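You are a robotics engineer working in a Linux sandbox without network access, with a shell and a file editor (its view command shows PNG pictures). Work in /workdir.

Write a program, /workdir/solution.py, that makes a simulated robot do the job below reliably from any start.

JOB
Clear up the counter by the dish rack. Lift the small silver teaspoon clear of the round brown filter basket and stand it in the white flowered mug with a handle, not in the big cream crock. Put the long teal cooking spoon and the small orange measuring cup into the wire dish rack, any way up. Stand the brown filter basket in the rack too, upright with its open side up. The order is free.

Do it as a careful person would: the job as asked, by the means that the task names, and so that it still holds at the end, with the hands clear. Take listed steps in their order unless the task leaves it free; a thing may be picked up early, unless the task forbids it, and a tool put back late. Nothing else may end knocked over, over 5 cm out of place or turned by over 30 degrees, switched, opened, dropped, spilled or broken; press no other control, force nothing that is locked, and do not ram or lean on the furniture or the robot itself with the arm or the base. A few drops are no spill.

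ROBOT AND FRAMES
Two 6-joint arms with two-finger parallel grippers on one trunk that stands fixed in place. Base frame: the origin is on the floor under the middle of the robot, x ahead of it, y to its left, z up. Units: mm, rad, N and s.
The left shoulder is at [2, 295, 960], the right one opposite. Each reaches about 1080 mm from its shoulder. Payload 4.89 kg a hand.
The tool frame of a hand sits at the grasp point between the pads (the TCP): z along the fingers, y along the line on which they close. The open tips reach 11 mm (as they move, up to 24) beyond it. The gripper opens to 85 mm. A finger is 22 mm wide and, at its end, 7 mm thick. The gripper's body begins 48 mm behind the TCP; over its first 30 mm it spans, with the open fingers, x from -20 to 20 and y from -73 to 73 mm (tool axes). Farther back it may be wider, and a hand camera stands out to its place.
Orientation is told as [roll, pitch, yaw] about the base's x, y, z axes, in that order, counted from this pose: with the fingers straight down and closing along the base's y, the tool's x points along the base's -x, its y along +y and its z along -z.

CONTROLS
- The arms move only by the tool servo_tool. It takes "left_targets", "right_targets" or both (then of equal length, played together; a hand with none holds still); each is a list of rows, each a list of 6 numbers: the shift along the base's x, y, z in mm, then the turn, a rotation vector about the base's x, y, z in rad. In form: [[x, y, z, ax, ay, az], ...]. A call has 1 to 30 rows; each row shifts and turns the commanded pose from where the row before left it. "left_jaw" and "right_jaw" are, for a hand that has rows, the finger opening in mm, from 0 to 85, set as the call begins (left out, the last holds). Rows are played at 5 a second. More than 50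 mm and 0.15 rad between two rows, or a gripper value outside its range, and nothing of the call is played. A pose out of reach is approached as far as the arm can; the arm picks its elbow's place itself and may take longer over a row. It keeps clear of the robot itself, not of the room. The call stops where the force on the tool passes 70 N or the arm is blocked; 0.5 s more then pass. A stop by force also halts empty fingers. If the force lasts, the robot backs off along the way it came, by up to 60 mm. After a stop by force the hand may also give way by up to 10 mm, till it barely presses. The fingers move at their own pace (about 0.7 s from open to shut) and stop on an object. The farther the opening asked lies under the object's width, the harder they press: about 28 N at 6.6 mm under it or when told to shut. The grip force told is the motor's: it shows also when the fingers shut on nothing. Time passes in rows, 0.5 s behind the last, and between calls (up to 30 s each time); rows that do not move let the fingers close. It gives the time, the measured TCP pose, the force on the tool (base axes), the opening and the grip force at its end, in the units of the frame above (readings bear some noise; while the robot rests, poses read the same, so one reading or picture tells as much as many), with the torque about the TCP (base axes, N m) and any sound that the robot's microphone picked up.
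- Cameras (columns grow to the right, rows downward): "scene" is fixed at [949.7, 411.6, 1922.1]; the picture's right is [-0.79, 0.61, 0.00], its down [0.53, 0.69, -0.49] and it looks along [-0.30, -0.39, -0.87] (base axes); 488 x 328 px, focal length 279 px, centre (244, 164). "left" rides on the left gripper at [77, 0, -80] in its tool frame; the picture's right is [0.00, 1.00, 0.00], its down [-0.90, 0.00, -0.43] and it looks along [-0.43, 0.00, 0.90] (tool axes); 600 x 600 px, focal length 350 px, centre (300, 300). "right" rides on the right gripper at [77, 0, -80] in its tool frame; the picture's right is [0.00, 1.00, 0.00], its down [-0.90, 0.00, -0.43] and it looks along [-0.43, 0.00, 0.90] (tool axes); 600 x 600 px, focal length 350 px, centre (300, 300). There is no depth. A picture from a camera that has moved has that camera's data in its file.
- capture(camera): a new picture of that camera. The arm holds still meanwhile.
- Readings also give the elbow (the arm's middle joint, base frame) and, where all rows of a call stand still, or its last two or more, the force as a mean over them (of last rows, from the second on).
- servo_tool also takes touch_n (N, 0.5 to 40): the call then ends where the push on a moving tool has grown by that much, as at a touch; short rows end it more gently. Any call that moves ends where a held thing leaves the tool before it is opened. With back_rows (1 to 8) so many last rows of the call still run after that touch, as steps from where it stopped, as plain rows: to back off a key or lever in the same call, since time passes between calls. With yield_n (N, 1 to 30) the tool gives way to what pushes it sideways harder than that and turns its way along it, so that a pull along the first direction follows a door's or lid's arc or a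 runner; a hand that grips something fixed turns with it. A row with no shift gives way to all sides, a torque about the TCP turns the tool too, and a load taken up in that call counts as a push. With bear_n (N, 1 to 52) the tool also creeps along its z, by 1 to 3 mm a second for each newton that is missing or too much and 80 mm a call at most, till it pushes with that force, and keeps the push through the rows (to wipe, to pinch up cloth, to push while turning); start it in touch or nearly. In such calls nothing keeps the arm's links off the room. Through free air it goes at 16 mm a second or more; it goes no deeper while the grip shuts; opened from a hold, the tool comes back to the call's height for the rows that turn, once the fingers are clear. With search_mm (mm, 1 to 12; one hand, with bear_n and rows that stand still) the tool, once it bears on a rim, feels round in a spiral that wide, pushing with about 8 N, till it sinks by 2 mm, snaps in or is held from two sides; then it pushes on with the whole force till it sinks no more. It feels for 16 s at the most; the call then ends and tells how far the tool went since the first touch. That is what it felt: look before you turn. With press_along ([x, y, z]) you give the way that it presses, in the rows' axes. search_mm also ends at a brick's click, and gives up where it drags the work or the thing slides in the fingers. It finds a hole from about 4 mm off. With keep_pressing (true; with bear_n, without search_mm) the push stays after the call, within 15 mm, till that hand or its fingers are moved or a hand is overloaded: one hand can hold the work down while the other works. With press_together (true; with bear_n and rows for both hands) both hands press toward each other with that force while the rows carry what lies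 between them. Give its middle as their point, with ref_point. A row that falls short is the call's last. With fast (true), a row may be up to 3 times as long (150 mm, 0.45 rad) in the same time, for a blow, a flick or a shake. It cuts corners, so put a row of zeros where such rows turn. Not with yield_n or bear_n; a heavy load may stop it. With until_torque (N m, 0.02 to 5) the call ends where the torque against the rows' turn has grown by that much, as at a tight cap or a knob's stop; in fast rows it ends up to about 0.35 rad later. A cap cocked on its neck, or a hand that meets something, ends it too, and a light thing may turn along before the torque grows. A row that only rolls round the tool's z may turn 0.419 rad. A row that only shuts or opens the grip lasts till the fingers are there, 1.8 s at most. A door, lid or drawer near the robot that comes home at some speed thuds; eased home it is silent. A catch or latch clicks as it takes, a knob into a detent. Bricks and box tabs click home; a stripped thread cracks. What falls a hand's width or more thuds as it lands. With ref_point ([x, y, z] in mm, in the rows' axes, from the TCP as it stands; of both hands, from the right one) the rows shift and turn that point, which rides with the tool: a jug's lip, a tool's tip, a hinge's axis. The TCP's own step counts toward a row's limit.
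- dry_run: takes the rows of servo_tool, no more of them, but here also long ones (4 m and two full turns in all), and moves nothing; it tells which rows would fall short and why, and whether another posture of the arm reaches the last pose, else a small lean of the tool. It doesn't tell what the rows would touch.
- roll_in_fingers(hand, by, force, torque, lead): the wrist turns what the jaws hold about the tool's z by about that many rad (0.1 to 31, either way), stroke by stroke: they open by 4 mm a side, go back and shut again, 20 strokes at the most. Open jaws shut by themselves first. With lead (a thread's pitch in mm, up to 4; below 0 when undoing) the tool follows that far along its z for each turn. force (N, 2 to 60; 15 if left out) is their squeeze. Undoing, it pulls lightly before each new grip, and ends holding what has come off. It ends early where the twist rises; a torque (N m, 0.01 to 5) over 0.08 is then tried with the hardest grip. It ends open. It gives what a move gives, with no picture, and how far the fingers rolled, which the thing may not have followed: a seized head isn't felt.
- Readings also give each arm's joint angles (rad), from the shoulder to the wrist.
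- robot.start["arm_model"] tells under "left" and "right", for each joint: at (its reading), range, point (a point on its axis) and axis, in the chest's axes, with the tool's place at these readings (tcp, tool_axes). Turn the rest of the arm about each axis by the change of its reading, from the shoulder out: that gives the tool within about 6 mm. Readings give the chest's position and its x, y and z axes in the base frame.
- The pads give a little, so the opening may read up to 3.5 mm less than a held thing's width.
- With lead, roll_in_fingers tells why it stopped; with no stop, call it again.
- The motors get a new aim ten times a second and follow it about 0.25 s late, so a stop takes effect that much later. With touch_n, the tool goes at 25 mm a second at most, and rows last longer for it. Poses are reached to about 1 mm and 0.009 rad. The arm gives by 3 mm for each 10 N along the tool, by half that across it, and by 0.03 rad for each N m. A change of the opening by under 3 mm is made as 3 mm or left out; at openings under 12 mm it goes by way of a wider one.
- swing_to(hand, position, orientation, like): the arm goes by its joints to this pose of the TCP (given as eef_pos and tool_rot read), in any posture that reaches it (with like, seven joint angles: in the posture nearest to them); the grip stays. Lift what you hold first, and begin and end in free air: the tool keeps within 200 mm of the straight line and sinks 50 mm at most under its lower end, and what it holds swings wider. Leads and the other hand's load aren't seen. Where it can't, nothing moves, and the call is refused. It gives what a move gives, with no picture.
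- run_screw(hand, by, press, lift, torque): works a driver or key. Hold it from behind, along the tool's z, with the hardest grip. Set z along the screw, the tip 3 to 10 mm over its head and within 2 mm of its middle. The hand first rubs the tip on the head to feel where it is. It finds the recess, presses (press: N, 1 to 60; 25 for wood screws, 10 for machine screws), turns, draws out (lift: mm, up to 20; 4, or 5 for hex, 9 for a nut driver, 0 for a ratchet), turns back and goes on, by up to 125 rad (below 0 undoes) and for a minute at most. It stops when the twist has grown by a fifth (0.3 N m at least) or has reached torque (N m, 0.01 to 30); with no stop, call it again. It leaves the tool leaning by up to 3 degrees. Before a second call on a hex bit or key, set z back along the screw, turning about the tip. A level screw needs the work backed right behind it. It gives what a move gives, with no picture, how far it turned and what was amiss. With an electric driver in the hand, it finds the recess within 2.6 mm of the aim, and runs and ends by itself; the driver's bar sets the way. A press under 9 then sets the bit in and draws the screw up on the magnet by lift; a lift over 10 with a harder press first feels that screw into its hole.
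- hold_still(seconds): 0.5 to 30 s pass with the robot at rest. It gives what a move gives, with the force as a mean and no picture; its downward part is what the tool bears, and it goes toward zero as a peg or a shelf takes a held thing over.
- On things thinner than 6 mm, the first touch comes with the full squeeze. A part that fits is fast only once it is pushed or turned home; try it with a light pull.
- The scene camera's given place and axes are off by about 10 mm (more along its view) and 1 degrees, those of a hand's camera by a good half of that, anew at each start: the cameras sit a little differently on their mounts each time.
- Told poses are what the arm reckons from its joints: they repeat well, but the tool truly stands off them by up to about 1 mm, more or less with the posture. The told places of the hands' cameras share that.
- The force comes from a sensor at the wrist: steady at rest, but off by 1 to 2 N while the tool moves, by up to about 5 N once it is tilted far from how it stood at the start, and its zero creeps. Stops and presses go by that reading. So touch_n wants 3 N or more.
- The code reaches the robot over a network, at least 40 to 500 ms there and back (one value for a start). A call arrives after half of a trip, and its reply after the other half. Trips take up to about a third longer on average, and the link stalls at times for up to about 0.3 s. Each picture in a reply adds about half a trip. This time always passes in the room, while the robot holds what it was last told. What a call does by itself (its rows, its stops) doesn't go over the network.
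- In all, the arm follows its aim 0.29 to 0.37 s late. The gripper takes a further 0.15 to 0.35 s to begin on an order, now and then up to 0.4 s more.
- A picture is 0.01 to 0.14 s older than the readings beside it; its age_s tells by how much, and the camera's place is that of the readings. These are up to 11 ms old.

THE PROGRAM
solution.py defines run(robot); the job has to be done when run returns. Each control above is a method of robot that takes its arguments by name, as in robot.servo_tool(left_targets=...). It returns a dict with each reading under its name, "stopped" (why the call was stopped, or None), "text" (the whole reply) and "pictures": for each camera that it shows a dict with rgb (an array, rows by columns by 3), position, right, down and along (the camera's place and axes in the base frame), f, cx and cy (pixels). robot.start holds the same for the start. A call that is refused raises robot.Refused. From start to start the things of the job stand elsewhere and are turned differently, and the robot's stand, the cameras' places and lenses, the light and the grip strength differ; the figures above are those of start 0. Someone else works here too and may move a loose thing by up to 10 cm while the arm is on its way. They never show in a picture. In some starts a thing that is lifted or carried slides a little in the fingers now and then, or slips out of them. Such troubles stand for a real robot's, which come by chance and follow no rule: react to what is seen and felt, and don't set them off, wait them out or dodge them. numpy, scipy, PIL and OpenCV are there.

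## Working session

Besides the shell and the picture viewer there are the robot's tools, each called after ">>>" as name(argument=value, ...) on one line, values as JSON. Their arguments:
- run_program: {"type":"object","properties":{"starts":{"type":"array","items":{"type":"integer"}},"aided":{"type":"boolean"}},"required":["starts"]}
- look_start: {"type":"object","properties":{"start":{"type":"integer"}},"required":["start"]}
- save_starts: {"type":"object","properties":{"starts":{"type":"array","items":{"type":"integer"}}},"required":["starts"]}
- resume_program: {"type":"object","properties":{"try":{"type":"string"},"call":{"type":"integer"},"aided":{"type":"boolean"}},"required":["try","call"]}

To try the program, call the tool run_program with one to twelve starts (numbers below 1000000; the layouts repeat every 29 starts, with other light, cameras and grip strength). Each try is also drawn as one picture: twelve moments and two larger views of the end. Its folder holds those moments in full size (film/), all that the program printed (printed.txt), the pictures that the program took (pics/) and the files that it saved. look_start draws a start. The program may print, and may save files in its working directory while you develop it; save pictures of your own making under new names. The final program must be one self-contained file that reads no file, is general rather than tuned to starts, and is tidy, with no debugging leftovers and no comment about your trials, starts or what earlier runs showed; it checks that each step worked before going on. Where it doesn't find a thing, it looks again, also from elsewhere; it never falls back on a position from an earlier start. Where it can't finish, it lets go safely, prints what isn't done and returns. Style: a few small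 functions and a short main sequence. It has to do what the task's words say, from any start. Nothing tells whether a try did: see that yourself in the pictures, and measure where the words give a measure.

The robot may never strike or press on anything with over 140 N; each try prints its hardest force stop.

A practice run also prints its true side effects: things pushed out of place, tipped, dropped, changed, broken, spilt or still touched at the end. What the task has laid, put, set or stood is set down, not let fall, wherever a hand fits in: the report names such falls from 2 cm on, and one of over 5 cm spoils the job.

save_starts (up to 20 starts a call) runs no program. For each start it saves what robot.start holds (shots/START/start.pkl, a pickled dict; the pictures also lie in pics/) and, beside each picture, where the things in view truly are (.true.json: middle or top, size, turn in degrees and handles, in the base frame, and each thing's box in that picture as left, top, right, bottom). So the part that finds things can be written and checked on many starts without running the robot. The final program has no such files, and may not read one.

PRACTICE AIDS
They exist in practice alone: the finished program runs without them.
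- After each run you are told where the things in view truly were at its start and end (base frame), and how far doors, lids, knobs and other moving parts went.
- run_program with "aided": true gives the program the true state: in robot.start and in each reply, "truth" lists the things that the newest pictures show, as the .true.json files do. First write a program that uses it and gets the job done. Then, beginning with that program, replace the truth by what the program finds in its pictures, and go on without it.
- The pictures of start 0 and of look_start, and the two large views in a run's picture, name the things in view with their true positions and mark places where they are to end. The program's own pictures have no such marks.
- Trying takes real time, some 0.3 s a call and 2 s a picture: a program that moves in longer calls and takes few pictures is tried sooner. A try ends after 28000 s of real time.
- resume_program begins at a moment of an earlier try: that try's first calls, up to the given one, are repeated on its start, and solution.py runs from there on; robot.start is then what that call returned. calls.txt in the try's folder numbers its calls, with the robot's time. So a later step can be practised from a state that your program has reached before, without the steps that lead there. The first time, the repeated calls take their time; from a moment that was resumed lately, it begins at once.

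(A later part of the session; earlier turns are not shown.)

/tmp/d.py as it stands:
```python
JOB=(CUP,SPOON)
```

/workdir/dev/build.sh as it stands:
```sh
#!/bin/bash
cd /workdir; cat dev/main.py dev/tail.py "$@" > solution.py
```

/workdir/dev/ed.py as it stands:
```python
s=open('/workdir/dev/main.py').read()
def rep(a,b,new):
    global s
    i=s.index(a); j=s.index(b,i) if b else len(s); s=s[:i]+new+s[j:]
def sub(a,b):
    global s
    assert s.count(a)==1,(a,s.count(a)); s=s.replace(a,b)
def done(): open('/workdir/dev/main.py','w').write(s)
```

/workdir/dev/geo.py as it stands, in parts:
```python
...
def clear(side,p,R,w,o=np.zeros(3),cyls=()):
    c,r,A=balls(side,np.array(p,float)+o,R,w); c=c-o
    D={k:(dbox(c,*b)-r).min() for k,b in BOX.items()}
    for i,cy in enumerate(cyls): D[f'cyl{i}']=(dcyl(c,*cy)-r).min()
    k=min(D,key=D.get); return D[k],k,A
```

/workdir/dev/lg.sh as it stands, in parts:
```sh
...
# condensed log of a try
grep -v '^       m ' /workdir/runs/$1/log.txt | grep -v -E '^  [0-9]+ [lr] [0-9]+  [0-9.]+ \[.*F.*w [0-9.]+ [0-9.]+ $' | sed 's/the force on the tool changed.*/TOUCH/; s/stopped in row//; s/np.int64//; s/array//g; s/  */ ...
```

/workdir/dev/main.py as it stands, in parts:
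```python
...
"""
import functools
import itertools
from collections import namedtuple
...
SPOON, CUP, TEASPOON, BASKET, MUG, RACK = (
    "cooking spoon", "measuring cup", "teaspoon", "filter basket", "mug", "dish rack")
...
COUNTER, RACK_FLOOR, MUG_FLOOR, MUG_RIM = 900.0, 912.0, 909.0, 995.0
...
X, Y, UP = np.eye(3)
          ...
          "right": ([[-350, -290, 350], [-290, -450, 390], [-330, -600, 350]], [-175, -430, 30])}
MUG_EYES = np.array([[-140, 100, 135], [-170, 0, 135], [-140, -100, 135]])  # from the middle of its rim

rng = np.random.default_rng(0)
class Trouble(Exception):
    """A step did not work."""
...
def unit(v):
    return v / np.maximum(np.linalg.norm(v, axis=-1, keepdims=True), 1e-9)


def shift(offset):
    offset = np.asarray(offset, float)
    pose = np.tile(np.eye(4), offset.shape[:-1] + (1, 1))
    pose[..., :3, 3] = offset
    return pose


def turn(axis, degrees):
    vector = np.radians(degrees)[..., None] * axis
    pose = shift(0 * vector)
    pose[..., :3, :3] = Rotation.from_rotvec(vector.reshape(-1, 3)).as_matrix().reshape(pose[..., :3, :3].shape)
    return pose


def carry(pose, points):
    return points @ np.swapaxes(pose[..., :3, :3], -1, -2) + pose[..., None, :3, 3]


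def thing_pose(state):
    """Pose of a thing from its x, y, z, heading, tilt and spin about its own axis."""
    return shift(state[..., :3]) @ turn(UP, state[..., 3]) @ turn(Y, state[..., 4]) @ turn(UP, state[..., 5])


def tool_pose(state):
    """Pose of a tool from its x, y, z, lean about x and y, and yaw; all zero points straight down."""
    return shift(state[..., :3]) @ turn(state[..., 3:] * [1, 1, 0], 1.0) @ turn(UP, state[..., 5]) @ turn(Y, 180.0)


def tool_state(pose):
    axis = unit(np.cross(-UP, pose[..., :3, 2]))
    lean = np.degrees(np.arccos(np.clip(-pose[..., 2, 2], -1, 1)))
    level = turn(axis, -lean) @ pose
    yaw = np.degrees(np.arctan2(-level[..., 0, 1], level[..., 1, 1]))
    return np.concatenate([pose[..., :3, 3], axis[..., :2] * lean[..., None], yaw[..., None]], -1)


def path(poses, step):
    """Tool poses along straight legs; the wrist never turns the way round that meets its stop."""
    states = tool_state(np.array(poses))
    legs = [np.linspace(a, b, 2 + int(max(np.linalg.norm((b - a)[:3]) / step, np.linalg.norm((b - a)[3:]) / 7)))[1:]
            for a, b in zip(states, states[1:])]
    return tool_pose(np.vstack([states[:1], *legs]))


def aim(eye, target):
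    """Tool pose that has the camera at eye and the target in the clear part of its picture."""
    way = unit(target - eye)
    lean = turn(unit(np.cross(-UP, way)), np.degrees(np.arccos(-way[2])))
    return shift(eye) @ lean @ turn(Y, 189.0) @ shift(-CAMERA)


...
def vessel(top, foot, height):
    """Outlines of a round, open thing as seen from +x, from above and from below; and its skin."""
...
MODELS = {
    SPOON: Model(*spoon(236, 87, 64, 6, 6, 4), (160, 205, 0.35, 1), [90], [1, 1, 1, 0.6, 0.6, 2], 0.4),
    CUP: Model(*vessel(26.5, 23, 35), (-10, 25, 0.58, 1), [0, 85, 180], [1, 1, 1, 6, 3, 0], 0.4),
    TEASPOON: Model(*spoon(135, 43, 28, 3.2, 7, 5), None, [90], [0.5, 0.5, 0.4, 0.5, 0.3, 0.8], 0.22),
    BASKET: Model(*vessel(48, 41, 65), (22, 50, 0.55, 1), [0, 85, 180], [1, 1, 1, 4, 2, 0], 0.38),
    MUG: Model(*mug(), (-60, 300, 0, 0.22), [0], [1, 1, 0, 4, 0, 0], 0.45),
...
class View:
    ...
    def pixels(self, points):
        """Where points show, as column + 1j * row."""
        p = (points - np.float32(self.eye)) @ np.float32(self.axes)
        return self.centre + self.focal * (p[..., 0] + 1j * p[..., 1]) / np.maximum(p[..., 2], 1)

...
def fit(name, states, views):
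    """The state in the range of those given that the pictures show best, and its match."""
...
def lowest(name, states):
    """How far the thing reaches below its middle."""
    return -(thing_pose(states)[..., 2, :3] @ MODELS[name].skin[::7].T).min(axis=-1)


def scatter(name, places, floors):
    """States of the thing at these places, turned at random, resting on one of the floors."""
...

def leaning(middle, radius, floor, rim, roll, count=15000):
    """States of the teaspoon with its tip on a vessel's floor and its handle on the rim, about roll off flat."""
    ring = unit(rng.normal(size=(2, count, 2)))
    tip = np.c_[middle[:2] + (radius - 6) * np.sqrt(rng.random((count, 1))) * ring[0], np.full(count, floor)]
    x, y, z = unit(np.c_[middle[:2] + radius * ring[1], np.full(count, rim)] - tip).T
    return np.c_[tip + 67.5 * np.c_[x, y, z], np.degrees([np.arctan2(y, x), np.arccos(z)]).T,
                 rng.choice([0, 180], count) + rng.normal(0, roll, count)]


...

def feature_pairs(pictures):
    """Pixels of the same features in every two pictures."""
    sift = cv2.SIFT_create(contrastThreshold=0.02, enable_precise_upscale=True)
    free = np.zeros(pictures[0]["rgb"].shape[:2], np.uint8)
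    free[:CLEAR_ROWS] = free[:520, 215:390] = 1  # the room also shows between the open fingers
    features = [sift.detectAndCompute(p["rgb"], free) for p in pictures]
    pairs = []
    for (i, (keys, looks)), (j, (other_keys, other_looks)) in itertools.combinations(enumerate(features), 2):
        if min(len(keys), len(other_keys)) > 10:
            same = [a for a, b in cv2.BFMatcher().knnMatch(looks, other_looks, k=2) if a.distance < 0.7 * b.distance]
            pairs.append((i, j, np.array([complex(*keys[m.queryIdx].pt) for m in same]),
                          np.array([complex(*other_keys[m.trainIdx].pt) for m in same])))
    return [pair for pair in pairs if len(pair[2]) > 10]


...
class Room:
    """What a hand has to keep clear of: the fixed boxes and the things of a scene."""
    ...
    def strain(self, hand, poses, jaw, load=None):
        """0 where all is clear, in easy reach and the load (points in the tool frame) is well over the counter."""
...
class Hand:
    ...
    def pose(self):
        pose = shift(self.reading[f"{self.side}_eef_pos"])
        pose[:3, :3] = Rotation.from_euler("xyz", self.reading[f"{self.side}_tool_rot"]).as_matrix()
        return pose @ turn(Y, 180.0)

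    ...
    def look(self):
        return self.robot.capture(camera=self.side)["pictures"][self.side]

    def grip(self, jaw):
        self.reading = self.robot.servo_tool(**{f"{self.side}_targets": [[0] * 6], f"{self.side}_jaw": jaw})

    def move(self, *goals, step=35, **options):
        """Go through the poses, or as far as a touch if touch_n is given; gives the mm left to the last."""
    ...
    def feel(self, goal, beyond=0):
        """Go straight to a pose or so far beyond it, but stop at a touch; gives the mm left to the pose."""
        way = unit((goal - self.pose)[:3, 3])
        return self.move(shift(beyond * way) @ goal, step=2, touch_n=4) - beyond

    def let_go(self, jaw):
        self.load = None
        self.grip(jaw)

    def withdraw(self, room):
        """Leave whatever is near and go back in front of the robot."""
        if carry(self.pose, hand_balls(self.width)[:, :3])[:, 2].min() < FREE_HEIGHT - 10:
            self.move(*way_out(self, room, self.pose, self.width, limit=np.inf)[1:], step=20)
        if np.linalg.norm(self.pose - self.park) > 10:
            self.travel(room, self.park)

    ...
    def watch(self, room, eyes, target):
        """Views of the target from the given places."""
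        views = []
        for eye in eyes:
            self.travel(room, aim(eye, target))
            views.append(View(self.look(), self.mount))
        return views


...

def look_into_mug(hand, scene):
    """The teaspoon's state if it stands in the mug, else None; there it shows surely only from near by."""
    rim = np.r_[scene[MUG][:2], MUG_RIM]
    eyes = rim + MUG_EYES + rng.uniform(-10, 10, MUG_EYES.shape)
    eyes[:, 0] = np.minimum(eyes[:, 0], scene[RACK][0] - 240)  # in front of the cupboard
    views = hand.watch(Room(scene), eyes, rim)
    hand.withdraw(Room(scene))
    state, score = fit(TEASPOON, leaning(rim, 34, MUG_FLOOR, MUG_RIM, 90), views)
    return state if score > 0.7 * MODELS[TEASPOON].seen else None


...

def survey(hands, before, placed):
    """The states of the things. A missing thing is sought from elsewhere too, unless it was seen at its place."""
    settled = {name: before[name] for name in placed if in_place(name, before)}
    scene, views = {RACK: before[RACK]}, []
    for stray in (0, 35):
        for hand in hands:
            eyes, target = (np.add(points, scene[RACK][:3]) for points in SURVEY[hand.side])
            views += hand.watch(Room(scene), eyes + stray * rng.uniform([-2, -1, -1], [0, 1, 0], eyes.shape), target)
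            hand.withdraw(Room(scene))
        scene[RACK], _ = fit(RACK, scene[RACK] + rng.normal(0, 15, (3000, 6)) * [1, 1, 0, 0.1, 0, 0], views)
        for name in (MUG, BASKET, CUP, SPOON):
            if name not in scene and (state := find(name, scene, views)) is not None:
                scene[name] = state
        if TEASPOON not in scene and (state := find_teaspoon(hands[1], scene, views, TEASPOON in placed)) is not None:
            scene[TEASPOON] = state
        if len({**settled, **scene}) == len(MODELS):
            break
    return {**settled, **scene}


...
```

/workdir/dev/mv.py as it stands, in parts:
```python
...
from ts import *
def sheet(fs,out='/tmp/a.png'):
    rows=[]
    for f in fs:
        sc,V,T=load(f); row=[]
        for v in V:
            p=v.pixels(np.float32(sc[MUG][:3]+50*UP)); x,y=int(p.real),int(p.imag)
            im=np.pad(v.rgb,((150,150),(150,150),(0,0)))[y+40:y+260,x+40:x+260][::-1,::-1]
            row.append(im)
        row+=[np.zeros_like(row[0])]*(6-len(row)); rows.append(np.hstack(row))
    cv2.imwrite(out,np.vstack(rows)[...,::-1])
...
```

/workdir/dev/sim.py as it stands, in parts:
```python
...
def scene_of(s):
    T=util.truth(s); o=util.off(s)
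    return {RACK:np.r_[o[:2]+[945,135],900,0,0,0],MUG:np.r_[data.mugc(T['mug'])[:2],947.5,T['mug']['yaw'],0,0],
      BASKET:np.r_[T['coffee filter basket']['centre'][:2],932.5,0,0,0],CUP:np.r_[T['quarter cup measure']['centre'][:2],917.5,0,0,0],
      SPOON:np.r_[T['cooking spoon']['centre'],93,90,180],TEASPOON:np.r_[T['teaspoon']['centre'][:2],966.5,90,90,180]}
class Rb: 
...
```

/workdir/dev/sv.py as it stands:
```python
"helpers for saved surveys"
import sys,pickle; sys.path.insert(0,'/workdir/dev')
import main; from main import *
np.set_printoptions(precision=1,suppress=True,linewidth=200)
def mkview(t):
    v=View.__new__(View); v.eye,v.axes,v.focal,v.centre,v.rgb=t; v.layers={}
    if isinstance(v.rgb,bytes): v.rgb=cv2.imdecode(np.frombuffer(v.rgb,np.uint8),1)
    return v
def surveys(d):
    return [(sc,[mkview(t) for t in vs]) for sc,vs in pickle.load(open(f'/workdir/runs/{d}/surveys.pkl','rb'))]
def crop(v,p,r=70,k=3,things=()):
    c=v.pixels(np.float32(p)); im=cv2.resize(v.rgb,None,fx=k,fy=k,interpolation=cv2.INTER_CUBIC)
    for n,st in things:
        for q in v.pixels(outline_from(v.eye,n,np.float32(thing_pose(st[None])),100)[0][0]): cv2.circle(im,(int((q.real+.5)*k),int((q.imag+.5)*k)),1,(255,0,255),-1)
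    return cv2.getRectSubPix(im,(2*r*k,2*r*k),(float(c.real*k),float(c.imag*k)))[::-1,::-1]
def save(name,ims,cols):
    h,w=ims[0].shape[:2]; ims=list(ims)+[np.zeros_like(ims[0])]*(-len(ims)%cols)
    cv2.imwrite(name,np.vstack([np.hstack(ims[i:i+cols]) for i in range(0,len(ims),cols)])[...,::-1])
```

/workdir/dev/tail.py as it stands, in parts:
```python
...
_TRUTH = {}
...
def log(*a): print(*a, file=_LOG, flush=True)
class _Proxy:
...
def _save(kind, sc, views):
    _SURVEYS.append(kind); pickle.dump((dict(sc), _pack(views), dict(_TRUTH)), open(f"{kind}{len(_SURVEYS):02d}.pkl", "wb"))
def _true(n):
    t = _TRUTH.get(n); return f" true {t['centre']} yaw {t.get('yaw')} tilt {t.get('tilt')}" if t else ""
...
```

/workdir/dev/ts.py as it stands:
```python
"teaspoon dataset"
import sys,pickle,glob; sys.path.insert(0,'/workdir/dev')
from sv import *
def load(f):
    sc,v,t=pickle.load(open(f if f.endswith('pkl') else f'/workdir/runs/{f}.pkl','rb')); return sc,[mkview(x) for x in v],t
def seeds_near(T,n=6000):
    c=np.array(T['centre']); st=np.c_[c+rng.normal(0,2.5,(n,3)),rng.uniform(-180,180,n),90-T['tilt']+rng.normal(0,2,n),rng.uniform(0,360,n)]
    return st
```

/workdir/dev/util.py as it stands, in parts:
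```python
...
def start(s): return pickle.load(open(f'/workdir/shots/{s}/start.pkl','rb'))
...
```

```bash
cd /workdir && cat > /tmp/e.py <<'E'
import sys; sys.path.insert(0,'/workdir/dev')
from ed import *
import ed
sub('''MUG_EYES = np.array([[-140, 100, 135], [-170, 0, 135], [-140, -100, 135]])  # from the middle of its rim
''','''NEAR_EYES = np.array([[-140, 100, 230], [-170, 0, 230], [-140, -100, 230]])  # from the counter under a vessel
''')
rep('def leaning(','def feature_pairs','''def leaning(middle, radius, rim, floor, spread, roll, count):
    """States of the teaspoon with its shaft on a vessel's rim and either end on a floor, so far from the middle."""
    ring = unit(rng.normal(size=(2, count, 2)))
    end = np.c_[middle[:2] + np.sqrt(rng.uniform(*np.square(spread), (count, 1))) * ring[0], np.full(count, floor)]
    way = np.c_[middle[:2] + radius * ring[1], np.full(count, rim)] - end
    x, y, z = unit(way).T * rng.choice([-1, 1], count)
    states = np.c_[end + 67.5 * unit(way), np.degrees([np.arctan2(y, x), np.arccos(z)]).T,
                   rng.choice([0, 180], count) + rng.normal(0, roll, count)]
    return states[np.linalg.norm(way, axis=1) < 125]


def find(name, scene, views):
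    """The state of the mug or of a coloured thing, or None if the pictures don't show it."""
    low, high, floors = (([-310, -700], [40, -200], [COUNTER]) if name == MUG else
                         ([-320, -680], [100, 180], [COUNTER, RACK_FLOOR, RACK_FLOOR + 50]))
    state, _ = fit(name, scatter(name, scene[RACK][:2] + rng.uniform(low, high, (20000, 2)), floors), views)
    turned = scatter(name, state[:2] + rng.normal(0, 3, (2000, 2)), [state[2] - lowest(name, state)])
    state, score = fit(name, np.vstack([state, turned]), views)  # a round thing's place is found before its turn
    return state if score > MODELS[name].seen else None


''')
rep('def look_into_mug','def survey','''def look_into(hands, scene, vessel):
    """Views of the mug or the basket from near by."""
    hand = hands[0 if scene[vessel][1] > scene[RACK][1] - 170 else 1]
    eyes = np.r_[scene[vessel][:2], COUNTER] + NEAR_EYES + rng.uniform(-10, 10, NEAR_EYES.shape)
    eyes[:, 0] = np.minimum(eyes[:, 0], scene[RACK][0] - 240)  # in front of the cupboard
    views = hand.watch(Room(scene), eyes, scene[vessel][:3] + 30 * UP)
    hand.withdraw(Room(scene))
    return views


def haunts(hands, scene, views, placed):
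    """States in which the teaspoon may be, the likelier first; views of them; how much of it shows in those."""
    def lying(middle, low, high, floor, count):
        return scatter(TEASPOON, middle[:2] + rng.uniform(low, high, (count, 2)), [floor])
    if BASKET in scene and not placed:
        basket, rim = scene[BASKET], scene[BASKET][2] + 32.5
        yield lying(basket, -16, 16, rim, 15000), views, 1
        near = look_into(hands, scene, BASKET)
        yield lying(basket, -40, 40, rim, 60000), near, 1
        yield leaning(basket, 43, rim, rim - 60, (0, 37), 20, 40000), near, 0.9
        yield leaning(basket, 47, rim + 2, COUNTER + 3, (50, 160), 20, 200000), near, 1
    if MUG in scene:
        yield leaning(scene[MUG], 34, MUG_RIM, MUG_FLOOR, (0, 28), 90, 40000), look_into(hands, scene, MUG), 0.7
    yield lying(scene[RACK], [-285, -660], [-15, -200], COUNTER, 250000), views, 0.65


def find_teaspoon(hands, scene, views, placed):
    """The teaspoon's state, or None if no haunt shows it."""
    best, surest = None, 1
    for states, seen_in, shows in haunts(hands, scene, views, placed):
        state, score = fit(TEASPOON, states, seen_in)
        if score / (shows * MODELS[TEASPOON].seen) > surest:
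            best, surest = state, score / (shows * MODELS[TEASPOON].seen)
        if surest > 1.3:
            break
    return best


''')
sub("find_teaspoon(hands[1], scene,","find_teaspoon(hands, scene,")
done()
E
python3 /tmp/e.py; awk 'length>120' dev/main.py
cat > dev/drop.py <<'E'

# ---- dev only: open the jaws once while the teaspoon is carried, to practise the recovery
JOB=(TEASPOON,)
_LEFT=[None]; _R=[]
_move=Hand.move
def _m(self,*goals,step=35,**o):
    if not _R:
        _R.append(np.random.default_rng(int(self.robot.start["pictures"]["left"]["rgb"].sum()))); _LEFT[0]=_R[0].uniform(*DIST)
    if self.load is not None and _LEFT[0] is not None:
        P=path([self.pose,*goals],3); d=np.r_[0,np.cumsum(np.linalg.norm(np.diff(P[:,:3,3],axis=0),axis=1))]
        if d[-1]>_LEFT[0]:
            k=np.searchsorted(d,_LEFT[0]); _LEFT[0]=None; w=self.width
            _move(self,*P[max(1,k//2):k+1:max(1,k-k//2)],P[k],step=step); self.let_go(min(85,w+14)); self.grip(0); log("INJECTED",tool_state(self.pose))
            raise Trouble("injected drop")
        _LEFT[0]-=d[-1]
    return _move(self,*goals,step=step,**o)
Hand.move=_m
_li=look_into
def look_into(hands,scene,vessel):
    v=_li(hands,scene,vessel); _save("near"+vessel[:3],scene,v); log("saved near",vessel,len(_SURVEYS)); return v
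_ft=find_teaspoon
def find_teaspoon(hands,scene,views,placed):
    _save("far",scene,views); log("saved far",len(_SURVEYS))
    r=_ft(hands,scene,views,placed); log("TEASPOON",r,_true(TEASPOON)); return r
E
echo "DIST=(30,230)" > /tmp/d.py; dev/build.sh /tmp/d.py dev/drop.py
cat > /tmp/m.py <<'E'
import sys; sys.path.insert(0,'/workdir/dev')
from sim import *
def go(h,room,a,b,jaw):
    det=[shift([-back,0,up]) for back in (0,60,140) for up in (0,50)]
    return min(room.strain(h,path([a,d@a,d@b,b],12)[1:],jaw).max() for d in det)
for s in (1,5,9,16):
    sc=scene_of(s); H=[Hand(Rb(s),x) for x in ('left','right')]; print(s,sc[RACK][:2]); sc.pop(TEASPOON)
    for y in (-680,-500,-275,-180,-160,-60,60,180):
        row=[]
        for x in (-320,-200,-120,-85,0,100):
            sc[BASKET][:2]=sc[RACK][:2]+[x,y]; room=Room(sc); w=0; h=H[y<-170]
            for k in range(2):
                eyes=np.r_[sc[BASKET][:2],900]+NEAR_EYES+rng.uniform(-10,10,(3,3)); eyes[:,0]=np.minimum(eyes[:,0],sc[RACK][0]-240)
                P=[h.park,*[aim(e,sc[BASKET][:3]+30*UP) for e in eyes],h.park]
                w=max(w,*[go(h,room,a,b,(85,26)[k]) for a,b in zip(P,P[1:])])
            row.append(w)
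        if max(row)>0: print('  ',y,np.array(row))
E
python3 /tmp/m.py
```

```text
1 [895. 135.]
5 [945. 185.]
   -180 [  0.   0. 832. 468.   0.   0.]
9 [995.  85.]
   -160 [   0. 3174. 9990. 9906. 4324. 1585.]
   -60 [   0.    0.  340. 1808.    0.    0.]
16 [895.  85.]
   -160 [   0.    0. 1253. 1516.   16.    0.]
```

```bash
cd /workdir && cat > /tmp/e.py <<'E'
import sys; sys.path.insert(0,'/workdir/dev')
from ed import *
sub('''    """Views of the mug or the basket from near by."""
    hand = hands[0 if scene[vessel][1] > scene[RACK][1] - 170 else 1]
''','''    """Views of the mug or the basket from those places near by that a hand can get to."""
    hand, views = hands[0 if scene[vessel][1] > scene[RACK][1] - 170 else 1], []
''')
sub('''    views = hand.watch(Room(scene), eyes, scene[vessel][:3] + 30 * UP)
''','''    for eye in eyes:
        with contextlib.suppress(Trouble):
            views += hand.watch(Room(scene), [eye], scene[vessel][:3] + 30 * UP)
''')
sub("state, score = fit(TEASPOON, states, seen_in)","state, score = fit(TEASPOON, states, seen_in or views)")
sub("import functools\n","import contextlib\nimport functools\n")
done()
E
python3 /tmp/e.py; dev/build.sh /tmp/d.py dev/drop.py
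```

```text
(no output)
```

>>> run_program(starts=[300,301,302,303,304,305,306,307], aided=true)

```text
start 300: the program ran to its end; ended at 808 s after 240 calls; force stops 0; side effects: none; picture: runs/037_start300/film.png
truly, at the start (base frame, mm): teaspoon middle [860.0, -141.0, 969.0], turned 180.0 degrees; mug middle [766.0, -444.0, 948.0], turned 22.0 degrees; cooking spoon middle [695.0, 97.0, 911.0], turned -177.0 degrees; dish rack top [905.0, 135.0, 911.0], turned 180.0 degrees; coffee filter basket middle [860.0, -140.0, 933.0], turned 180.0 degrees; quarter cup measure middle [664.0, -284.0, 918.0], turned 153.0 degrees
truly, at the end (base frame, mm): teaspoon middle [801.0, -68.0, 912.0], turned -42.0 degrees; mug middle [766.0, -444.0, 948.0], turned 22.0 degrees; cooking spoon middle [695.0, 97.0, 911.0], turned -177.0 degrees; dish rack top [905.0, 135.0, 911.0], turned 180.0 degrees; coffee filter basket middle [860.0, -140.0, 933.0], turned 180.0 degrees; quarter cup measure middle [664.0, -284.0, 918.0], turned 153.0 degrees
truly, parts that move: glass cupboard left door turns from 0 (shut) to 95 (open) degrees: 0 at the start, 0 to 0 on the way, 0 at the end
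teaspoon: injected drop
teaspoon: no hand can get at it
teaspoon: no hand can get at it
teaspoon: no hand can get at it
teaspoon: no hand can get at it
teaspoon: no hand can get at it
teaspoon: no hand can get at it
teaspoon: no hand can get at it
not done: teaspoon

start 301: the program ran to its end; ended at 738 s after 235 calls; force stops 0; side effects: none; picture: runs/037_start301/film.png
truly, at the start (base frame, mm): teaspoon middle [910.0, -142.0, 969.0], turned 180.0 degrees; mug middle [768.0, -423.0, 948.0], turned -156.0 degrees; cooking spoon middle [745.0, 97.0, 911.0], turned -177.0 degrees; dish rack top [955.0, 135.0, 911.0], turned 180.0 degrees; coffee filter basket middle [910.0, -140.0, 933.0], turned 180.0 degrees; quarter cup measure middle [847.0, -260.0, 918.0], turned 110.0 degrees
truly, at the end (base frame, mm): mug middle [768.0, -423.0, 948.0], turned -156.0 degrees; cooking spoon middle [745.0, 97.0, 911.0], turned -177.0 degrees; dish rack top [955.0, 135.0, 911.0], turned 180.0 degrees; coffee filter basket middle [910.0, -140.0, 933.0], turned 180.0 degrees; quarter cup measure middle [847.0, -260.0, 918.0], turned 110.0 degrees
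truly, parts that move: glass cupboard left door turns from 0 (shut) to 95 (open) degrees: 0 at the start, 0 to 0 on the way, 0 at the end
teaspoon: injected drop
teaspoon: no hand can get at it
teaspoon: it slipped out of the fingers
teaspoon: no hand can get at it
done

start 302: the program ran to its end; ended at 499 s after 167 calls; force stops 0; side effects: none; picture: runs/037_start302/film.png
truly, at the start (base frame, mm): teaspoon middle [860.0, -142.0, 969.0], turned 180.0 degrees; mug middle [784.0, -358.0, 948.0], turned -109.0 degrees; cooking spoon middle [695.0, 97.0, 911.0], turned -177.0 degrees; dish rack top [905.0, 135.0, 911.0], turned 180.0 degrees; coffee filter basket middle [860.0, -140.0, 933.0], turned 180.0 degrees; quarter cup measure middle [751.0, -223.0, 918.0], turned -44.0 degrees
truly, at the end (base frame, mm): teaspoon middle [806.0, -330.0, 967.0], turned 114.0 degrees; mug middle [784.0, -358.0, 948.0], turned -109.0 degrees; cooking spoon middle [695.0, 97.0, 911.0], turned -177.0 degrees; dish rack top [905.0, 135.0, 911.0], turned 180.0 degrees; coffee filter basket middle [860.0, -140.0, 933.0], turned -180.0 degrees; quarter cup measure middle [750.0, -223.0, 918.0], turned -44.0 degrees
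truly, parts that move: glass cupboard left door turns from 0 (shut) to 95 (open) degrees: 0 at the start, 0 to 0 on the way, 0 at the end
teaspoon: injected drop
teaspoon: it slipped out of the fingers
done

start 303: the program ran to its end; ended at 850 s after 261 calls; force stops 0; side effects: teaspoon was dropped, not set down; picture: runs/037_start303/film.png
truly, at the start (base frame, mm): teaspoon middle [860.0, -192.0, 969.0], turned 180.0 degrees; mug middle [811.0, -469.0, 948.0], turned 109.0 degrees; cooking spoon middle [695.0, 47.0, 911.0], turned -177.0 degrees; dish rack top [905.0, 85.0, 911.0], turned 180.0 degrees; coffee filter basket middle [860.0, -190.0, 933.0], turned 180.0 degrees; quarter cup measure middle [708.0, -218.0, 918.0], turned 1.0 degrees
truly, at the end (base frame, mm): teaspoon middle [823.0, -134.0, 912.0], turned 142.0 degrees; mug middle [811.0, -469.0, 948.0], turned 109.0 degrees; cooking spoon middle [695.0, 47.0, 911.0], turned -177.0 degrees; dish rack top [905.0, 85.0, 911.0], turned 180.0 degrees; coffee filter basket middle [860.0, -191.0, 933.0], turned 180.0 degrees; quarter cup measure middle [708.0, -218.0, 918.0], turned 1.0 degrees
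truly, parts that move: glass cupboard left door turns from 0 (shut) to 95 (open) degrees: 0 at the start, 0 to 0 on the way, 0 at the end; glass cupboard right door turns from 0 (shut) to 95 (open) degrees: 0 at the start, 0 to 0 on the way, 0 at the end
teaspoon: injected drop
teaspoon: no hand can get at it
teaspoon: no hand can get at it
teaspoon: no hand can get at it
teaspoon: no hand can get at it
teaspoon: no hand can get at it
teaspoon: no hand can get at it
teaspoon: no hand can get at it
not done: teaspoon

start 304: the program ran to its end; ended at 1009 s after 330 calls; force stops 0; side effects: none; picture: runs/037_start304/film.png
truly, at the start (base frame, mm): teaspoon middle [860.0, -92.0, 969.0], turned 180.0 degrees; mug middle [724.0, -396.0, 948.0], turned -172.0 degrees; cooking spoon middle [695.0, 147.0, 911.0], turned -177.0 degrees; dish rack top [905.0, 185.0, 911.0], turned 180.0 degrees; coffee filter basket middle [860.0, -90.0, 933.0], turned 180.0 degrees; quarter cup measure middle [714.0, -154.0, 918.0], turned 5.0 degrees
truly, at the end (base frame, mm): teaspoon middle [742.0, -402.0, 961.0], turned 160.0 degrees; mug middle [724.0, -396.0, 948.0], turned -172.0 degrees; cooking spoon middle [695.0, 147.0, 911.0], turned -177.0 degrees; dish rack top [905.0, 185.0, 911.0], turned 180.0 degrees; coffee filter basket middle [860.0, -90.0, 933.0], turned 180.0 degrees; quarter cup measure middle [714.0, -154.0, 918.0], turned 5.0 degrees; peppercorns jar middle [665.0, -570.0, 943.0], turned -150.0 degrees
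truly, parts that move: glass cupboard left door turns from 0 (shut) to 95 (open) degrees: 0 at the start, 0 to 0 on the way, 0 at the end
teaspoon: injected drop
teaspoon: it slipped out of the fingers
teaspoon: the fingers did not get hold of it
teaspoon: the fingers did not get hold of it
teaspoon: it is no longer where it was
teaspoon: no hand can get at it
teaspoon: no hand can get at it
not done: teaspoon

start 305: the program ran to its end; ended at 889 s after 280 calls; force stops 0; side effects: none; picture: runs/037_start305/film.png
truly, at the start (base frame, mm): teaspoon middle [860.0, -91.0, 969.0], turned 180.0 degrees; mug middle [812.0, -269.0, 948.0], turned 40.0 degrees; cooking spoon middle [695.0, 147.0, 911.0], turned -177.0 degrees; dish rack top [905.0, 185.0, 911.0], turned 180.0 degrees; coffee filter basket middle [860.0, -90.0, 933.0], turned 180.0 degrees; quarter cup measure middle [658.0, -73.0, 918.0], turned -103.0 degrees
truly, at the end (base frame, mm): teaspoon middle [709.0, -151.0, 904.0], turned -176.0 degrees; mug middle [812.0, -269.0, 948.0], turned 40.0 degrees; cooking spoon middle [695.0, 147.0, 911.0], turned -177.0 degrees; dish rack top [905.0, 185.0, 911.0], turned 180.0 degrees; coffee filter basket middle [860.0, -90.0, 933.0], turned -180.0 degrees; quarter cup measure middle [658.0, -73.0, 918.0], turned -103.0 degrees; peppercorns jar middle [665.0, -570.0, 943.0], turned -150.0 degrees
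truly, parts that move: glass cupboard left door turns from 0 (shut) to 95 (open) degrees: 0 at the start, 0 to 0 on the way, 0 at the end
teaspoon: injected drop
teaspoon: it is no longer where it was
teaspoon: no hand can get at it
teaspoon: the fingers did not get hold of it
teaspoon: the fingers did not get hold of it
teaspoon: no hand can get at it
teaspoon: no hand can get at it
not done: teaspoon

start 306: the program ran to its end; ended at 853 s after 269 calls; force stops 0; side effects: none; picture: runs/037_start306/film.png
truly, at the start (base frame, mm): teaspoon middle [810.0, -191.0, 969.0], turned 180.0 degrees; mug middle [645.0, -423.0, 948.0], turned -26.0 degrees; cooking spoon middle [645.0, 47.0, 911.0], turned -177.0 degrees; dish rack top [855.0, 85.0, 911.0], turned 180.0 degrees; coffee filter basket middle [810.0, -190.0, 933.0], turned 180.0 degrees; quarter cup measure middle [601.0, -222.0, 918.0], turned 85.0 degrees
truly, at the end (base frame, mm): teaspoon middle [696.0, -223.0, 904.0], turned -179.0 degrees; mug middle [645.0, -423.0, 948.0], turned -26.0 degrees; cooking spoon middle [645.0, 47.0, 911.0], turned -177.0 degrees; dish rack top [855.0, 85.0, 911.0], turned 180.0 degrees; coffee filter basket middle [809.0, -190.0, 933.0], turned 180.0 degrees; quarter cup measure middle [601.0, -222.0, 918.0], turned 85.0 degrees; glass cupboard left door middle [838.0, -376.0, 1459.0], turned to 0.0 degrees (shut 0.0, open 95.0)
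truly, parts that move: glass cupboard left door turns from 0 (shut) to 95 (open) degrees: 0 at the start, 0 to 0 on the way, 0 at the end
teaspoon: injected drop
teaspoon: no hand can get at it
teaspoon: the fingers did not get hold of it
teaspoon: it is no longer where it was
teaspoon: no hand can get at it
teaspoon: the fingers did not get hold of it
teaspoon: the fingers did not get hold of it
not done: teaspoon

start 307: the program ran to its end; ended at 294 s after 113 calls; force stops 0; side effects: none; picture: runs/037_start307/film.png
truly, at the start (base frame, mm): teaspoon middle [860.0, -192.0, 969.0], turned 180.0 degrees; mug middle [697.0, -456.0, 948.0], turned 128.0 degrees; cooking spoon middle [695.0, 47.0, 911.0], turned -177.0 degrees; dish rack top [905.0, 85.0, 911.0], turned 180.0 degrees; coffee filter basket middle [860.0, -190.0, 933.0], turned 180.0 degrees; quarter cup measure middle [696.0, -187.0, 918.0], turned 170.0 degrees
truly, at the end (base frame, mm): teaspoon middle [727.0, -473.0, 967.0], turned 71.0 degrees; mug middle [697.0, -456.0, 948.0], turned 128.0 degrees; cooking spoon middle [695.0, 47.0, 911.0], turned -177.0 degrees; dish rack top [905.0, 85.0, 911.0], turned 180.0 degrees; coffee filter basket middle [860.0, -190.0, 933.0], turned 180.0 degrees; quarter cup measure middle [696.0, -187.0, 918.0], turned 170.0 degrees
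truly, parts that move: glass cupboard left door turns from 0 (shut) to 95 (open) degrees: 0 at the start, 0 to 0 on the way, 0 at the end
teaspoon: injected drop
done
```

```bash
cd /workdir && cp dev/main_v10.py solution.py; for s in 300 301 302 303 304 305 306 307; do echo "== $s"; grep -E "INJECTED|^TEASPOON|TROUBLE|pick_up|set_down" runs/037_start$s/log.txt | sed 's/\. / /g; s/  */ /g' | awk '!seen[substr($0,1,9) substr($0,length($0)-30)]++' | cut -c1-130 | sed -n 3,16p; done
```

```text
== 300
pick_up TROUBLE injected drop
TEASPOON [ 816.5 -138.1 961.1 22.7 140.7 222.3] true [801.0, -68.0, 912.0] yaw -42.0 tilt 172
== 301
pick_up TROUBLE injected drop
TEASPOON [ 904.7 -154 968.7 52.1 90.5 180 ] true [910.0, -146.0, 967.0] yaw -38.0 tilt 176
pick_up [ 0 -0.2 0.1] t 0.2
set_down True t 3.0
TEASPOON [ 864.1 -147.5 963.3 27 141.9 225.2] true [760.0, -135.0, 903.0] yaw 3.0 tilt 177
pick_up [9 0 0.1] t 0.3
set_down TROUBLE it slipped out of the fingers
TEASPOON [918.7 -89.7 962.5 125 135.7 45.3] true [793.0, -410.0, 961.0] yaw 96.0 tilt 58
pick_up [ 0.1 0.3 -0.1] t 0.2
TEASPOON [ 792.6 -414.2 959.8 2.9 35 -5.8] true [792.0, -414.0, 960.0] yaw 96.0 tilt 56
== 302
INJECTED [ 816.1 -106.8 1171.8 2.8 -36.2 80.5]
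TEASPOON [ 774.7 -287.8 899.6 -137.9 88.8 180 ] true [772.0, -289.0, 903.0] yaw 131.0 tilt 177
pick_up [14.5 -0.7 -0.3] t 0.3
set_down TROUBLE it slipped out of the fingers
TEASPOON [ 796.8 -321.6 965.1 117.4 25.7 145 ] true [794.0, -324.0, 965.0] yaw 178.0 tilt 68
pick_up [-1.3 -0.9 -1.5] t 0.2
set_down True t 3.4
TEASPOON [ 808.4 -328.2 967.3 35.3 22.9 -15.8] true [806.0, -330.0, 967.0] yaw 114.0 tilt 68
== 303
pick_up TROUBLE injected drop
TEASPOON [ 815.4 -193.7 961.7 22.9 141.9 224.8] true [823.0, -134.0, 912.0] yaw 142.0 tilt 12
== 304
pick_up TROUBLE injected drop
TEASPOON [726.7 -52 904 136.8 90.7 180 ] true [727.0, -52.0, 904.0] yaw -134.0 tilt 0
pick_up TROUBLE it slipped out of the fingers
TEASPOON [ 802.4 -138 903.6 125.9 91.3 180 ] true [801.0, -138.0, 904.0] yaw -145.0 tilt 0
pick_up TROUBLE the fingers did not get hold of it
TEASPOON [ 811.5 -138.9 904 129.9 91.2 180 ] true [810.0, -139.0, 904.0] yaw -141.0 tilt 0
TEASPOON [874.5 -38.6 960.8 126.5 133.6 44.8] true [814.0, -142.0, 904.0] yaw -146.0 tilt 0
look_closely TROUBLE it is no longer where it was
pick_up TROUBLE it is no longer where it was
pick_up [12.3 -1.3 0.4] t 0.3
set_down True t 3.2
TEASPOON None true [742.0, -402.0, 961.0] yaw 160.0 tilt 127
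== 305
pick_up TROUBLE injected drop
TEASPOON [819.4 -87.6 958.4 22.4 140.7 229.2] true [789.0, -135.0, 904.0] yaw 63.0 tilt 0
look_closely TROUBLE it is no longer where it was
pick_up TROUBLE it is no longer where it was
pick_up [ 8.5 -0.8 0.5] t 0.2
set_down True t 2.6
TEASPOON [ 714.8 -147.8 904 87.9 89.6 180 ] true [714.0, -150.0, 904.0] yaw 178.0 tilt 0
pick_up TROUBLE the fingers did not get hold of it
TEASPOON [ 712.8 -149.3 904 91.6 88.2 180 ] true [712.0, -150.0, 904.0] yaw -180.0 tilt 0
TEASPOON [818.9 -95.9 960 14.3 141.7 215.7] true [709.0, -151.0, 904.0] yaw -176.0 tilt 0
== 306
pick_up TROUBLE injected drop
TEASPOON [ 794.3 -197.6 967.4 12 87.6 180 ] true [794.0, -199.0, 966.0] yaw 101.0 tilt 7
pick_up [-0.5 0.2 0.1] t 0.2
set_down True t 3.1
TEASPOON [ 763.9 -194 964.5 21.4 142.3 221 ] true [698.0, -223.0, 904.0] yaw 180.0 tilt 0
pick_up TROUBLE the fingers did not get hold of it
look_closely TROUBLE it is no longer where it was
pick_up TROUBLE it is no longer where it was
TEASPOON [ 763.3 -178.1 965.6 -17.4 143.5 -36.4] true [696.0, -223.0, 904.0] yaw -179.0 tilt 0
== 307
pick_up TROUBLE injected drop
TEASPOON [ 860.6 -175.6 946.1 92.8 52.1 181.6] true [861.0, -175.0, 946.0] yaw -177.0 tilt 41
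pick_up [-0.7 1.1 -0.3] t 0.2
set_down True t 3.0
TEASPOON [ 730.8 -473.4 966.9 6.5 20.5 -32 ] true [727.0, -473.0, 967.0] yaw 71.0 tilt 71
```

```bash
cd /workdir && for s in 301 302 304 305 306; do echo "== $s"; awk '/INJECTED/{f=1} f' runs/037_start$s/log.txt | grep -E -B2 "jaw': 0}|left the tool|^pick_up |^set_down" | grep -E "jaw': 0}|left the tool|^pick_up|^set_down|touch_n': 4" | sed 's/\. / /g; s/  */ /g; s/stopped in row/row/; s/(right hand)://' | cut -c1-140 | sed -n 2,14p; done
```

```text
== 301
 71 r 23 {'touch_n': 4} 191.7 [ 874.8 -191.1 982.7 4.8 -8.2 52.5] F [0.9, 0.6, 1.2] w 42.0 0.0 
 73 r 1 {'right_jaw': 0} 194.9 [ 874.7 -191.1 982 4.8 -8.2 52.5] F [1.0, 0.7, 1.4] w 27.6 26.0 
pick_up [ 0 -0.2 0.1] t 0.2
set_down True t 3.0
 134 r 23 {'touch_n': 4} 420.7 [757.6 -76.5 923.9 1.5 -0.2 93.4] F [0.2, 0.6, 1.5] w 25.9 0.1 row 22  the force on the tool changed by as mu
 136 r 1 {'right_jaw': 0} 423.8 [757.5 -76.5 924.2 1.6 -0 93.3] F [-0.3, 0.0, 4.9] w 14.3 25.7 
pick_up [9 0 0.1] t 0.3
 143 r 8 450.7 [ 794.1 -416 1170.7 4.1 -70.7 3.7] F [0.8, 1.8, 1.0] w 0.0 21.3 row 8  the held thing left the tool; the comma
set_down TROUBLE it slipped out of the fingers
 199 r 23 {'touch_n': 4} 636.6 [ 829.4 -411.6 1025.4 -2 0.4 -7 ] F [-0.2, -0.1, 0.7] w 25.9 0.2 
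 201 r 1 {'right_jaw': 0} 639.1 [ 829.4 -411.5 1024.6 -2 0.2 -7 ] F [-0.3, -0.1, 1.0] w 14.3 25.5 
pick_up [ 0.1 0.3 -0.1] t 0.2
set_down True t 3.0
== 302
 87 r 1 {'right_jaw': 0} 253.1 [ 723.5 -333.1 926.9 20.3 -22.5 42.3] F [-3.2, 1.2, 6.6] w 14.3 20.4 
pick_up [14.5 -0.7 -0.3] t 0.3
 96 r 30 {'touch_n': 4} 287.7 [ 774.8 -339.4 1064.4 43.9 -0.2 -77.9] F [0.1, -2.4, -1.1] w 0.0 16.1 row 14  the held thing left the tool; th
set_down TROUBLE it slipped out of the fingers
 131 r 23 {'touch_n': 4} 392.3 [ 780.2 -294.8 1033.2 -8.9 -13.7 83.6] F [-0.2, 0.2, 0.3] w 25.8 0.0 
 133 r 1 {'right_jaw': 0} 394.9 [ 780.1 -294.7 1032.1 -9 -13.6 83.6] F [-0.4, 0.4, 0.1] w 14.3 20.9 
pick_up [-1.3 -0.9 -1.5] t 0.2
set_down True t 3.4
== 304
 84 r 23 {'touch_n': 4} 232.4 [757.4 -81.1 925.3 -13.1 -13.5 -42.9] F [-0.2, -0.7, 0.8] w 41.7 0.0 row 21  the force on the tool changed by 
 86 r 1 {'right_jaw': 0} 235.3 [757 -80.8 926.4 -13 -14 -42.9] F [1.3, 0.6, 7.8] w 27.3 29.5 
 87 r 17 238.4 [ 757.6 -81.3 1074.4 -12.8 -13.2 -43.2] F [-0.3, -0.4, 0.0] w 0.0 13.0 row 13  the held thing left the tool; the comm
pick_up TROUBLE it slipped out of the fingers
 121 r 22 {'touch_n': 4} 345.9 [762.6 -81.6 926.4 -25.9 -18.8 -54.1] F [-0.9, -0.9, 0.8] w 26.1 0.1 row 18  the force on the tool changed by
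 123 r 1 {'right_jaw': 0} 349.0 [762.4 -81.2 926.6 -26 -18.9 -54.2] F [-1.3, 0.3, 4.8] w 0.0 21.4 
pick_up TROUBLE the fingers did not get hold of it
 159 r 22 {'touch_n': 4} 460.3 [767.7 -85.3 926.9 -23.5 -20.3 -50.5] F [-0.4, -0.7, 0.7] w 26.1 0.4 row 19  the force on the tool changed by
 161 r 1 {'right_jaw': 0} 462.8 [767.2 -84.6 926.7 -23.5 -20.4 -50.6] F [-2.1, 0.1, 4.7] w 0.0 24.3 
pick_up TROUBLE the fingers did not get hold of it
pick_up TROUBLE it is no longer where it was
 245 r 23 {'touch_n': 4} 762.3 [776.9 -89.3 926.7 -24.3 -17.3 -54.4] F [-0.7, -0.8, 1.4] w 26.1 0.1 row 20  the force on the tool changed by
 247 r 1 {'right_jaw': 0} 765.4 [776.7 -88.8 927 -24.3 -17.5 -54.5] F [-1.9, -0.3, 4.9] w 14.4 30.9 
== 305
pick_up TROUBLE it is no longer where it was
 132 r 23 {'touch_n': 4} 412.9 [ 749 -109.9 922.6 -0.1 0 -28.2] F [0.3, 0.6, 1.1] w 42.0 0.5 row 23  the force on the tool changed by as mu
 134 r 1 {'right_jaw': 0} 415.2 [ 749.3 -109.3 924.3 0 -0.2 -28.2] F [0.9, 3.3, 7.1] w 28.0 32.0 
pick_up [ 8.5 -0.8 0.5] t 0.2
set_down True t 2.6
 174 r 22 {'touch_n': 4} 548.8 [723.2 -86.8 928.4 3.7 14.9 87.7] F [-1.2, 0.8, 2.4] w 26.3 0.1 row 19  the force on the tool changed by as m
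 176 r 1 {'right_jaw': 0} 551.2 [723.5 -86.9 926.5 3.7 14.7 87.7] F [-1.6, 0.0, 2.6] w 0.0 23.9 
pick_up TROUBLE the fingers did not get hold of it
 212 r 23 {'touch_n': 4} 656.7 [717.8 -88.1 929.1 5.3 16.1 91.4] F [-1.4, -0.4, 2.7] w 26.0 0.1 row 20  the force on the tool changed by as 
 214 r 1 {'right_jaw': 0} 659.2 [718.4 -88.3 926.6 5.6 16.5 91.4] F [-1.6, 0.4, 1.9] w 0.0 25.6 
pick_up TROUBLE the fingers did not get hold of it
== 306
 70 r 22 {'touch_n': 4} 179.1 [ 749.4 -207.5 978.9 0.5 -2.9 11.8] F [-0.2, 0.2, 0.8] w 41.5 0.2 
 72 r 1 {'right_jaw': 0} 181.6 [ 749 -207.4 978 0.5 -2.9 11.8] F [-0.9, 0.1, 1.2] w 26.8 25.1 
pick_up [-0.5 0.2 0.1] t 0.2
set_down True t 3.1
 126 r 23 {'touch_n': 4} 393.0 [ 741.3 -163.5 1011.1 -26 11.9 11.6] F [-0.8, 0.4, 0.8] w 42.4 0.0 
 128 r 1 {'right_jaw': 0} 395.6 [ 741.4 -163.6 1009.6 -26 11.9 11.6] F [-0.9, 0.6, 0.6] w 0.0 18.6 
pick_up TROUBLE the fingers did not get hold of it
pick_up TROUBLE it is no longer where it was
 205 r 22 {'touch_n': 4} 676.7 [ 737.8 -164.1 1016.6 -24.7 12.8 10.5] F [-0.7, 0.5, 0.5] w 42.0 0.0 
 207 r 1 {'right_jaw': 0} 679.3 [ 737.8 -164.1 1016.5 -24.6 13 9.9] F [-0.3, 0.6, 0.4] w 0.0 19.8 
pick_up TROUBLE the fingers did not get hold of it
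 243 r 22 {'touch_n': 4} 787.5 [ 698.1 -158.6 924.6 -4.3 0.1 90.5] F [-0.1, 0.3, 1.6] w 25.9 0.0 row 20  the force on the tool changed by as
 245 r 1 {'right_jaw': 0} 790.8 [ 697.7 -158.1 926.4 -4.4 -0.3 90.6] F [-0.8, 0.0, 8.4] w 0.0 15.4 
```

```bash
cd /workdir && cat > /tmp/m.py <<'E'
import sys,glob; sys.path.insert(0,'/workdir/dev')
from ts import *
ims=[]
for s in (301,302,304,305,306):
    for f in sorted(glob.glob(f'/workdir/runs/037_start{s}/close*.pkl'))[1:4]:
        sc,V,T=load(f); t=T.get(TEASPOON)
        if not t or t['centre'][2]>920: continue
        v=V[0]; p=v.pixels(np.float32(t['centre'])); x,y=int(np.clip(p.real,150,450)),int(np.clip(p.imag,120,225))
        im=v.rgb[y-120:y+120,x-150:x+150][::-1,::-1].copy(); cv2.putText(im,f'{s} {f[-6:-4]} tilt {t["tilt"]}',(5,20),0,0.6,(255,255,0),2); ims.append(im)
ims=ims[:8]; ims+=[0*ims[0]]*(8-len(ims))
cv2.imwrite('/tmp/a.png',np.vstack([np.hstack(ims[:4]),np.hstack(ims[4:])])[...,::-1])
E
python3 /tmp/m.py
```

```text
(no output)
```

View /tmp/a.png

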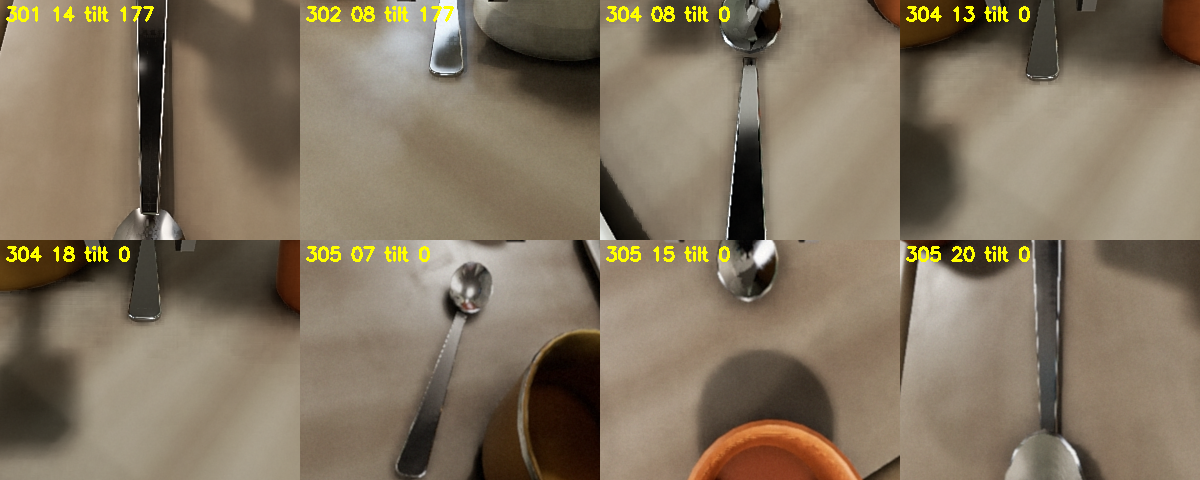

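```bash
cd /workdir && cat > dev/flat.py <<'E'

def run(robot):
    p=_Proxy(robot); h=Hand(p,"right")
    def true():
        _TRUTH.clear(); h.look(); t=_TRUTH.get(TEASPOON)
        return t and np.r_[t["centre"],t["yaw"]+(90 if t["tilt"]>90 else -90),90,180 if t["tilt"]<90 else 0],t
    def P(x,y,z,yaw,pitch=0): return tool_pose(np.array([x,y,z,0,0,yaw]))@shift(12*UP)@turn(Y,float(pitch))@shift(-12*UP)
    h.grip(40); over=aim(np.array([520,HOME[1],1220.]),np.r_[HOME,900]); res=[]
    for place,pitch,press in TESTS:
        h.move(over); s,t=true()
        if t is None or t["centre"][2]>910: print("lost",t); break
        c=carry(thing_pose(s),np.array([[0,0,place]]))[0]; yaw=(s[3]+90)%180-90; jaw=42 if place<-20 else 26
        h.grip(jaw); h.move(P(c[0],c[1],1100,yaw,pitch),P(c[0],c[1],945,yaw,pitch)); h.feel(P(c[0],c[1],912,yaw,pitch))
        h.move(shift(-press*UP)@h.pose); h.grip(0); w=h.width; z=h.pose[2,3]; F=h.reading["right_contact_force"][2]; out="miss"
        if w>3:
            g=h.pose; h.load=np.zeros((1,3)); d=np.r_[HOME-s[:2],0]; up=shift(d+170*UP)@g; out="lift"
            sgn=np.sign((g[:3,0]@(s[:3]-c)))
            try:
                h.move(shift(60*UP)@g,step=15); h.move(shift(170*UP)@g,up,step=15); out="turn"
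                h.move(up@turn(Y,-55.0*sgn)); h.move(up); out="OK"
                h.move(shift(d+20*UP)@g); h.feel(shift(d-3*UP)@g)
            except Trouble as e: pass
        h.let_go(jaw); h.move(shift((1100-h.pose[2,3])*UP)@h.pose)
        print("face","up" if t["tilt"]<90 else "down",place,pitch,press,"z",round(z,1),"F",F,"w",w,out)
E
cat > /tmp/d.py <<'E'
HOME=np.array([720,-150.])
TESTS=[(pl,pi,pr) for pi in (0,20,-20) for pl,pr in ((-46,2),(-46,4),(63,2),(63,4),(10,4))]*2
E
dev/build.sh /tmp/d.py dev/flat.py; tail -1 runs/037_start305/calls.txt; grep -n -B3 -A12 "760.0, -135.0" runs/037_start301/log.txt | cut -c1-100 | grep " r " | head
```

```text
280 888.5 s servo_tool
200-  130 r 1 {'right_jaw': 26} 406.0 [ 480.1 -309.6 1230.7   -0.1   -9.9    0.5] F [0.1, 0.2, 0.3] 
201-  131 r 16  410.0 [ 757.8  -75.  1069.2    1.3    0.4   92.9] F [-0.1, -0.4, 0.6] w 25.9 0.0 
202-  132 r 15 {'touch_n': 7} 415.2 [757.6 -76.  959.9   1.1  -0.2  92.8] F [0.2, 0.2, 0.9] w 25.9 0
206-  134 r 23 {'touch_n': 4} 420.7 [757.6 -76.5 923.9   1.5  -0.2  93.4] F [0.2, 0.6, 1.5] w 25.9 0
207-  135 r 1  421.9 [757.8 -76.6 923.8   1.7   0.1  93.3] F [-0.7, -0.1, 4.5] w 25.9 0.1 
208-  136 r 1 {'right_jaw': 0} 423.8 [757.5 -76.5 924.2   1.6  -0.   93.3] F [-0.3, 0.0, 4.9] w 14.3
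209-  137 r 19  428.4 [ 757.4  -76.3 1168.3    1.3    0.2   92.8] F [0.0, 0.0, 0.0] w 14.3 25.7 
212-  138 r 22  436.4 [ 793.7 -420.7 1172.8  -23.1  -67.1  -19.2] F [0.5, 1.5, 1.0] w 14.3 26.2 
```

```bash
cd /workdir && sed -i 's/-150\./-175./' /tmp/d.py && dev/build.sh /tmp/d.py dev/flat.py
```

```text
(no output)
```

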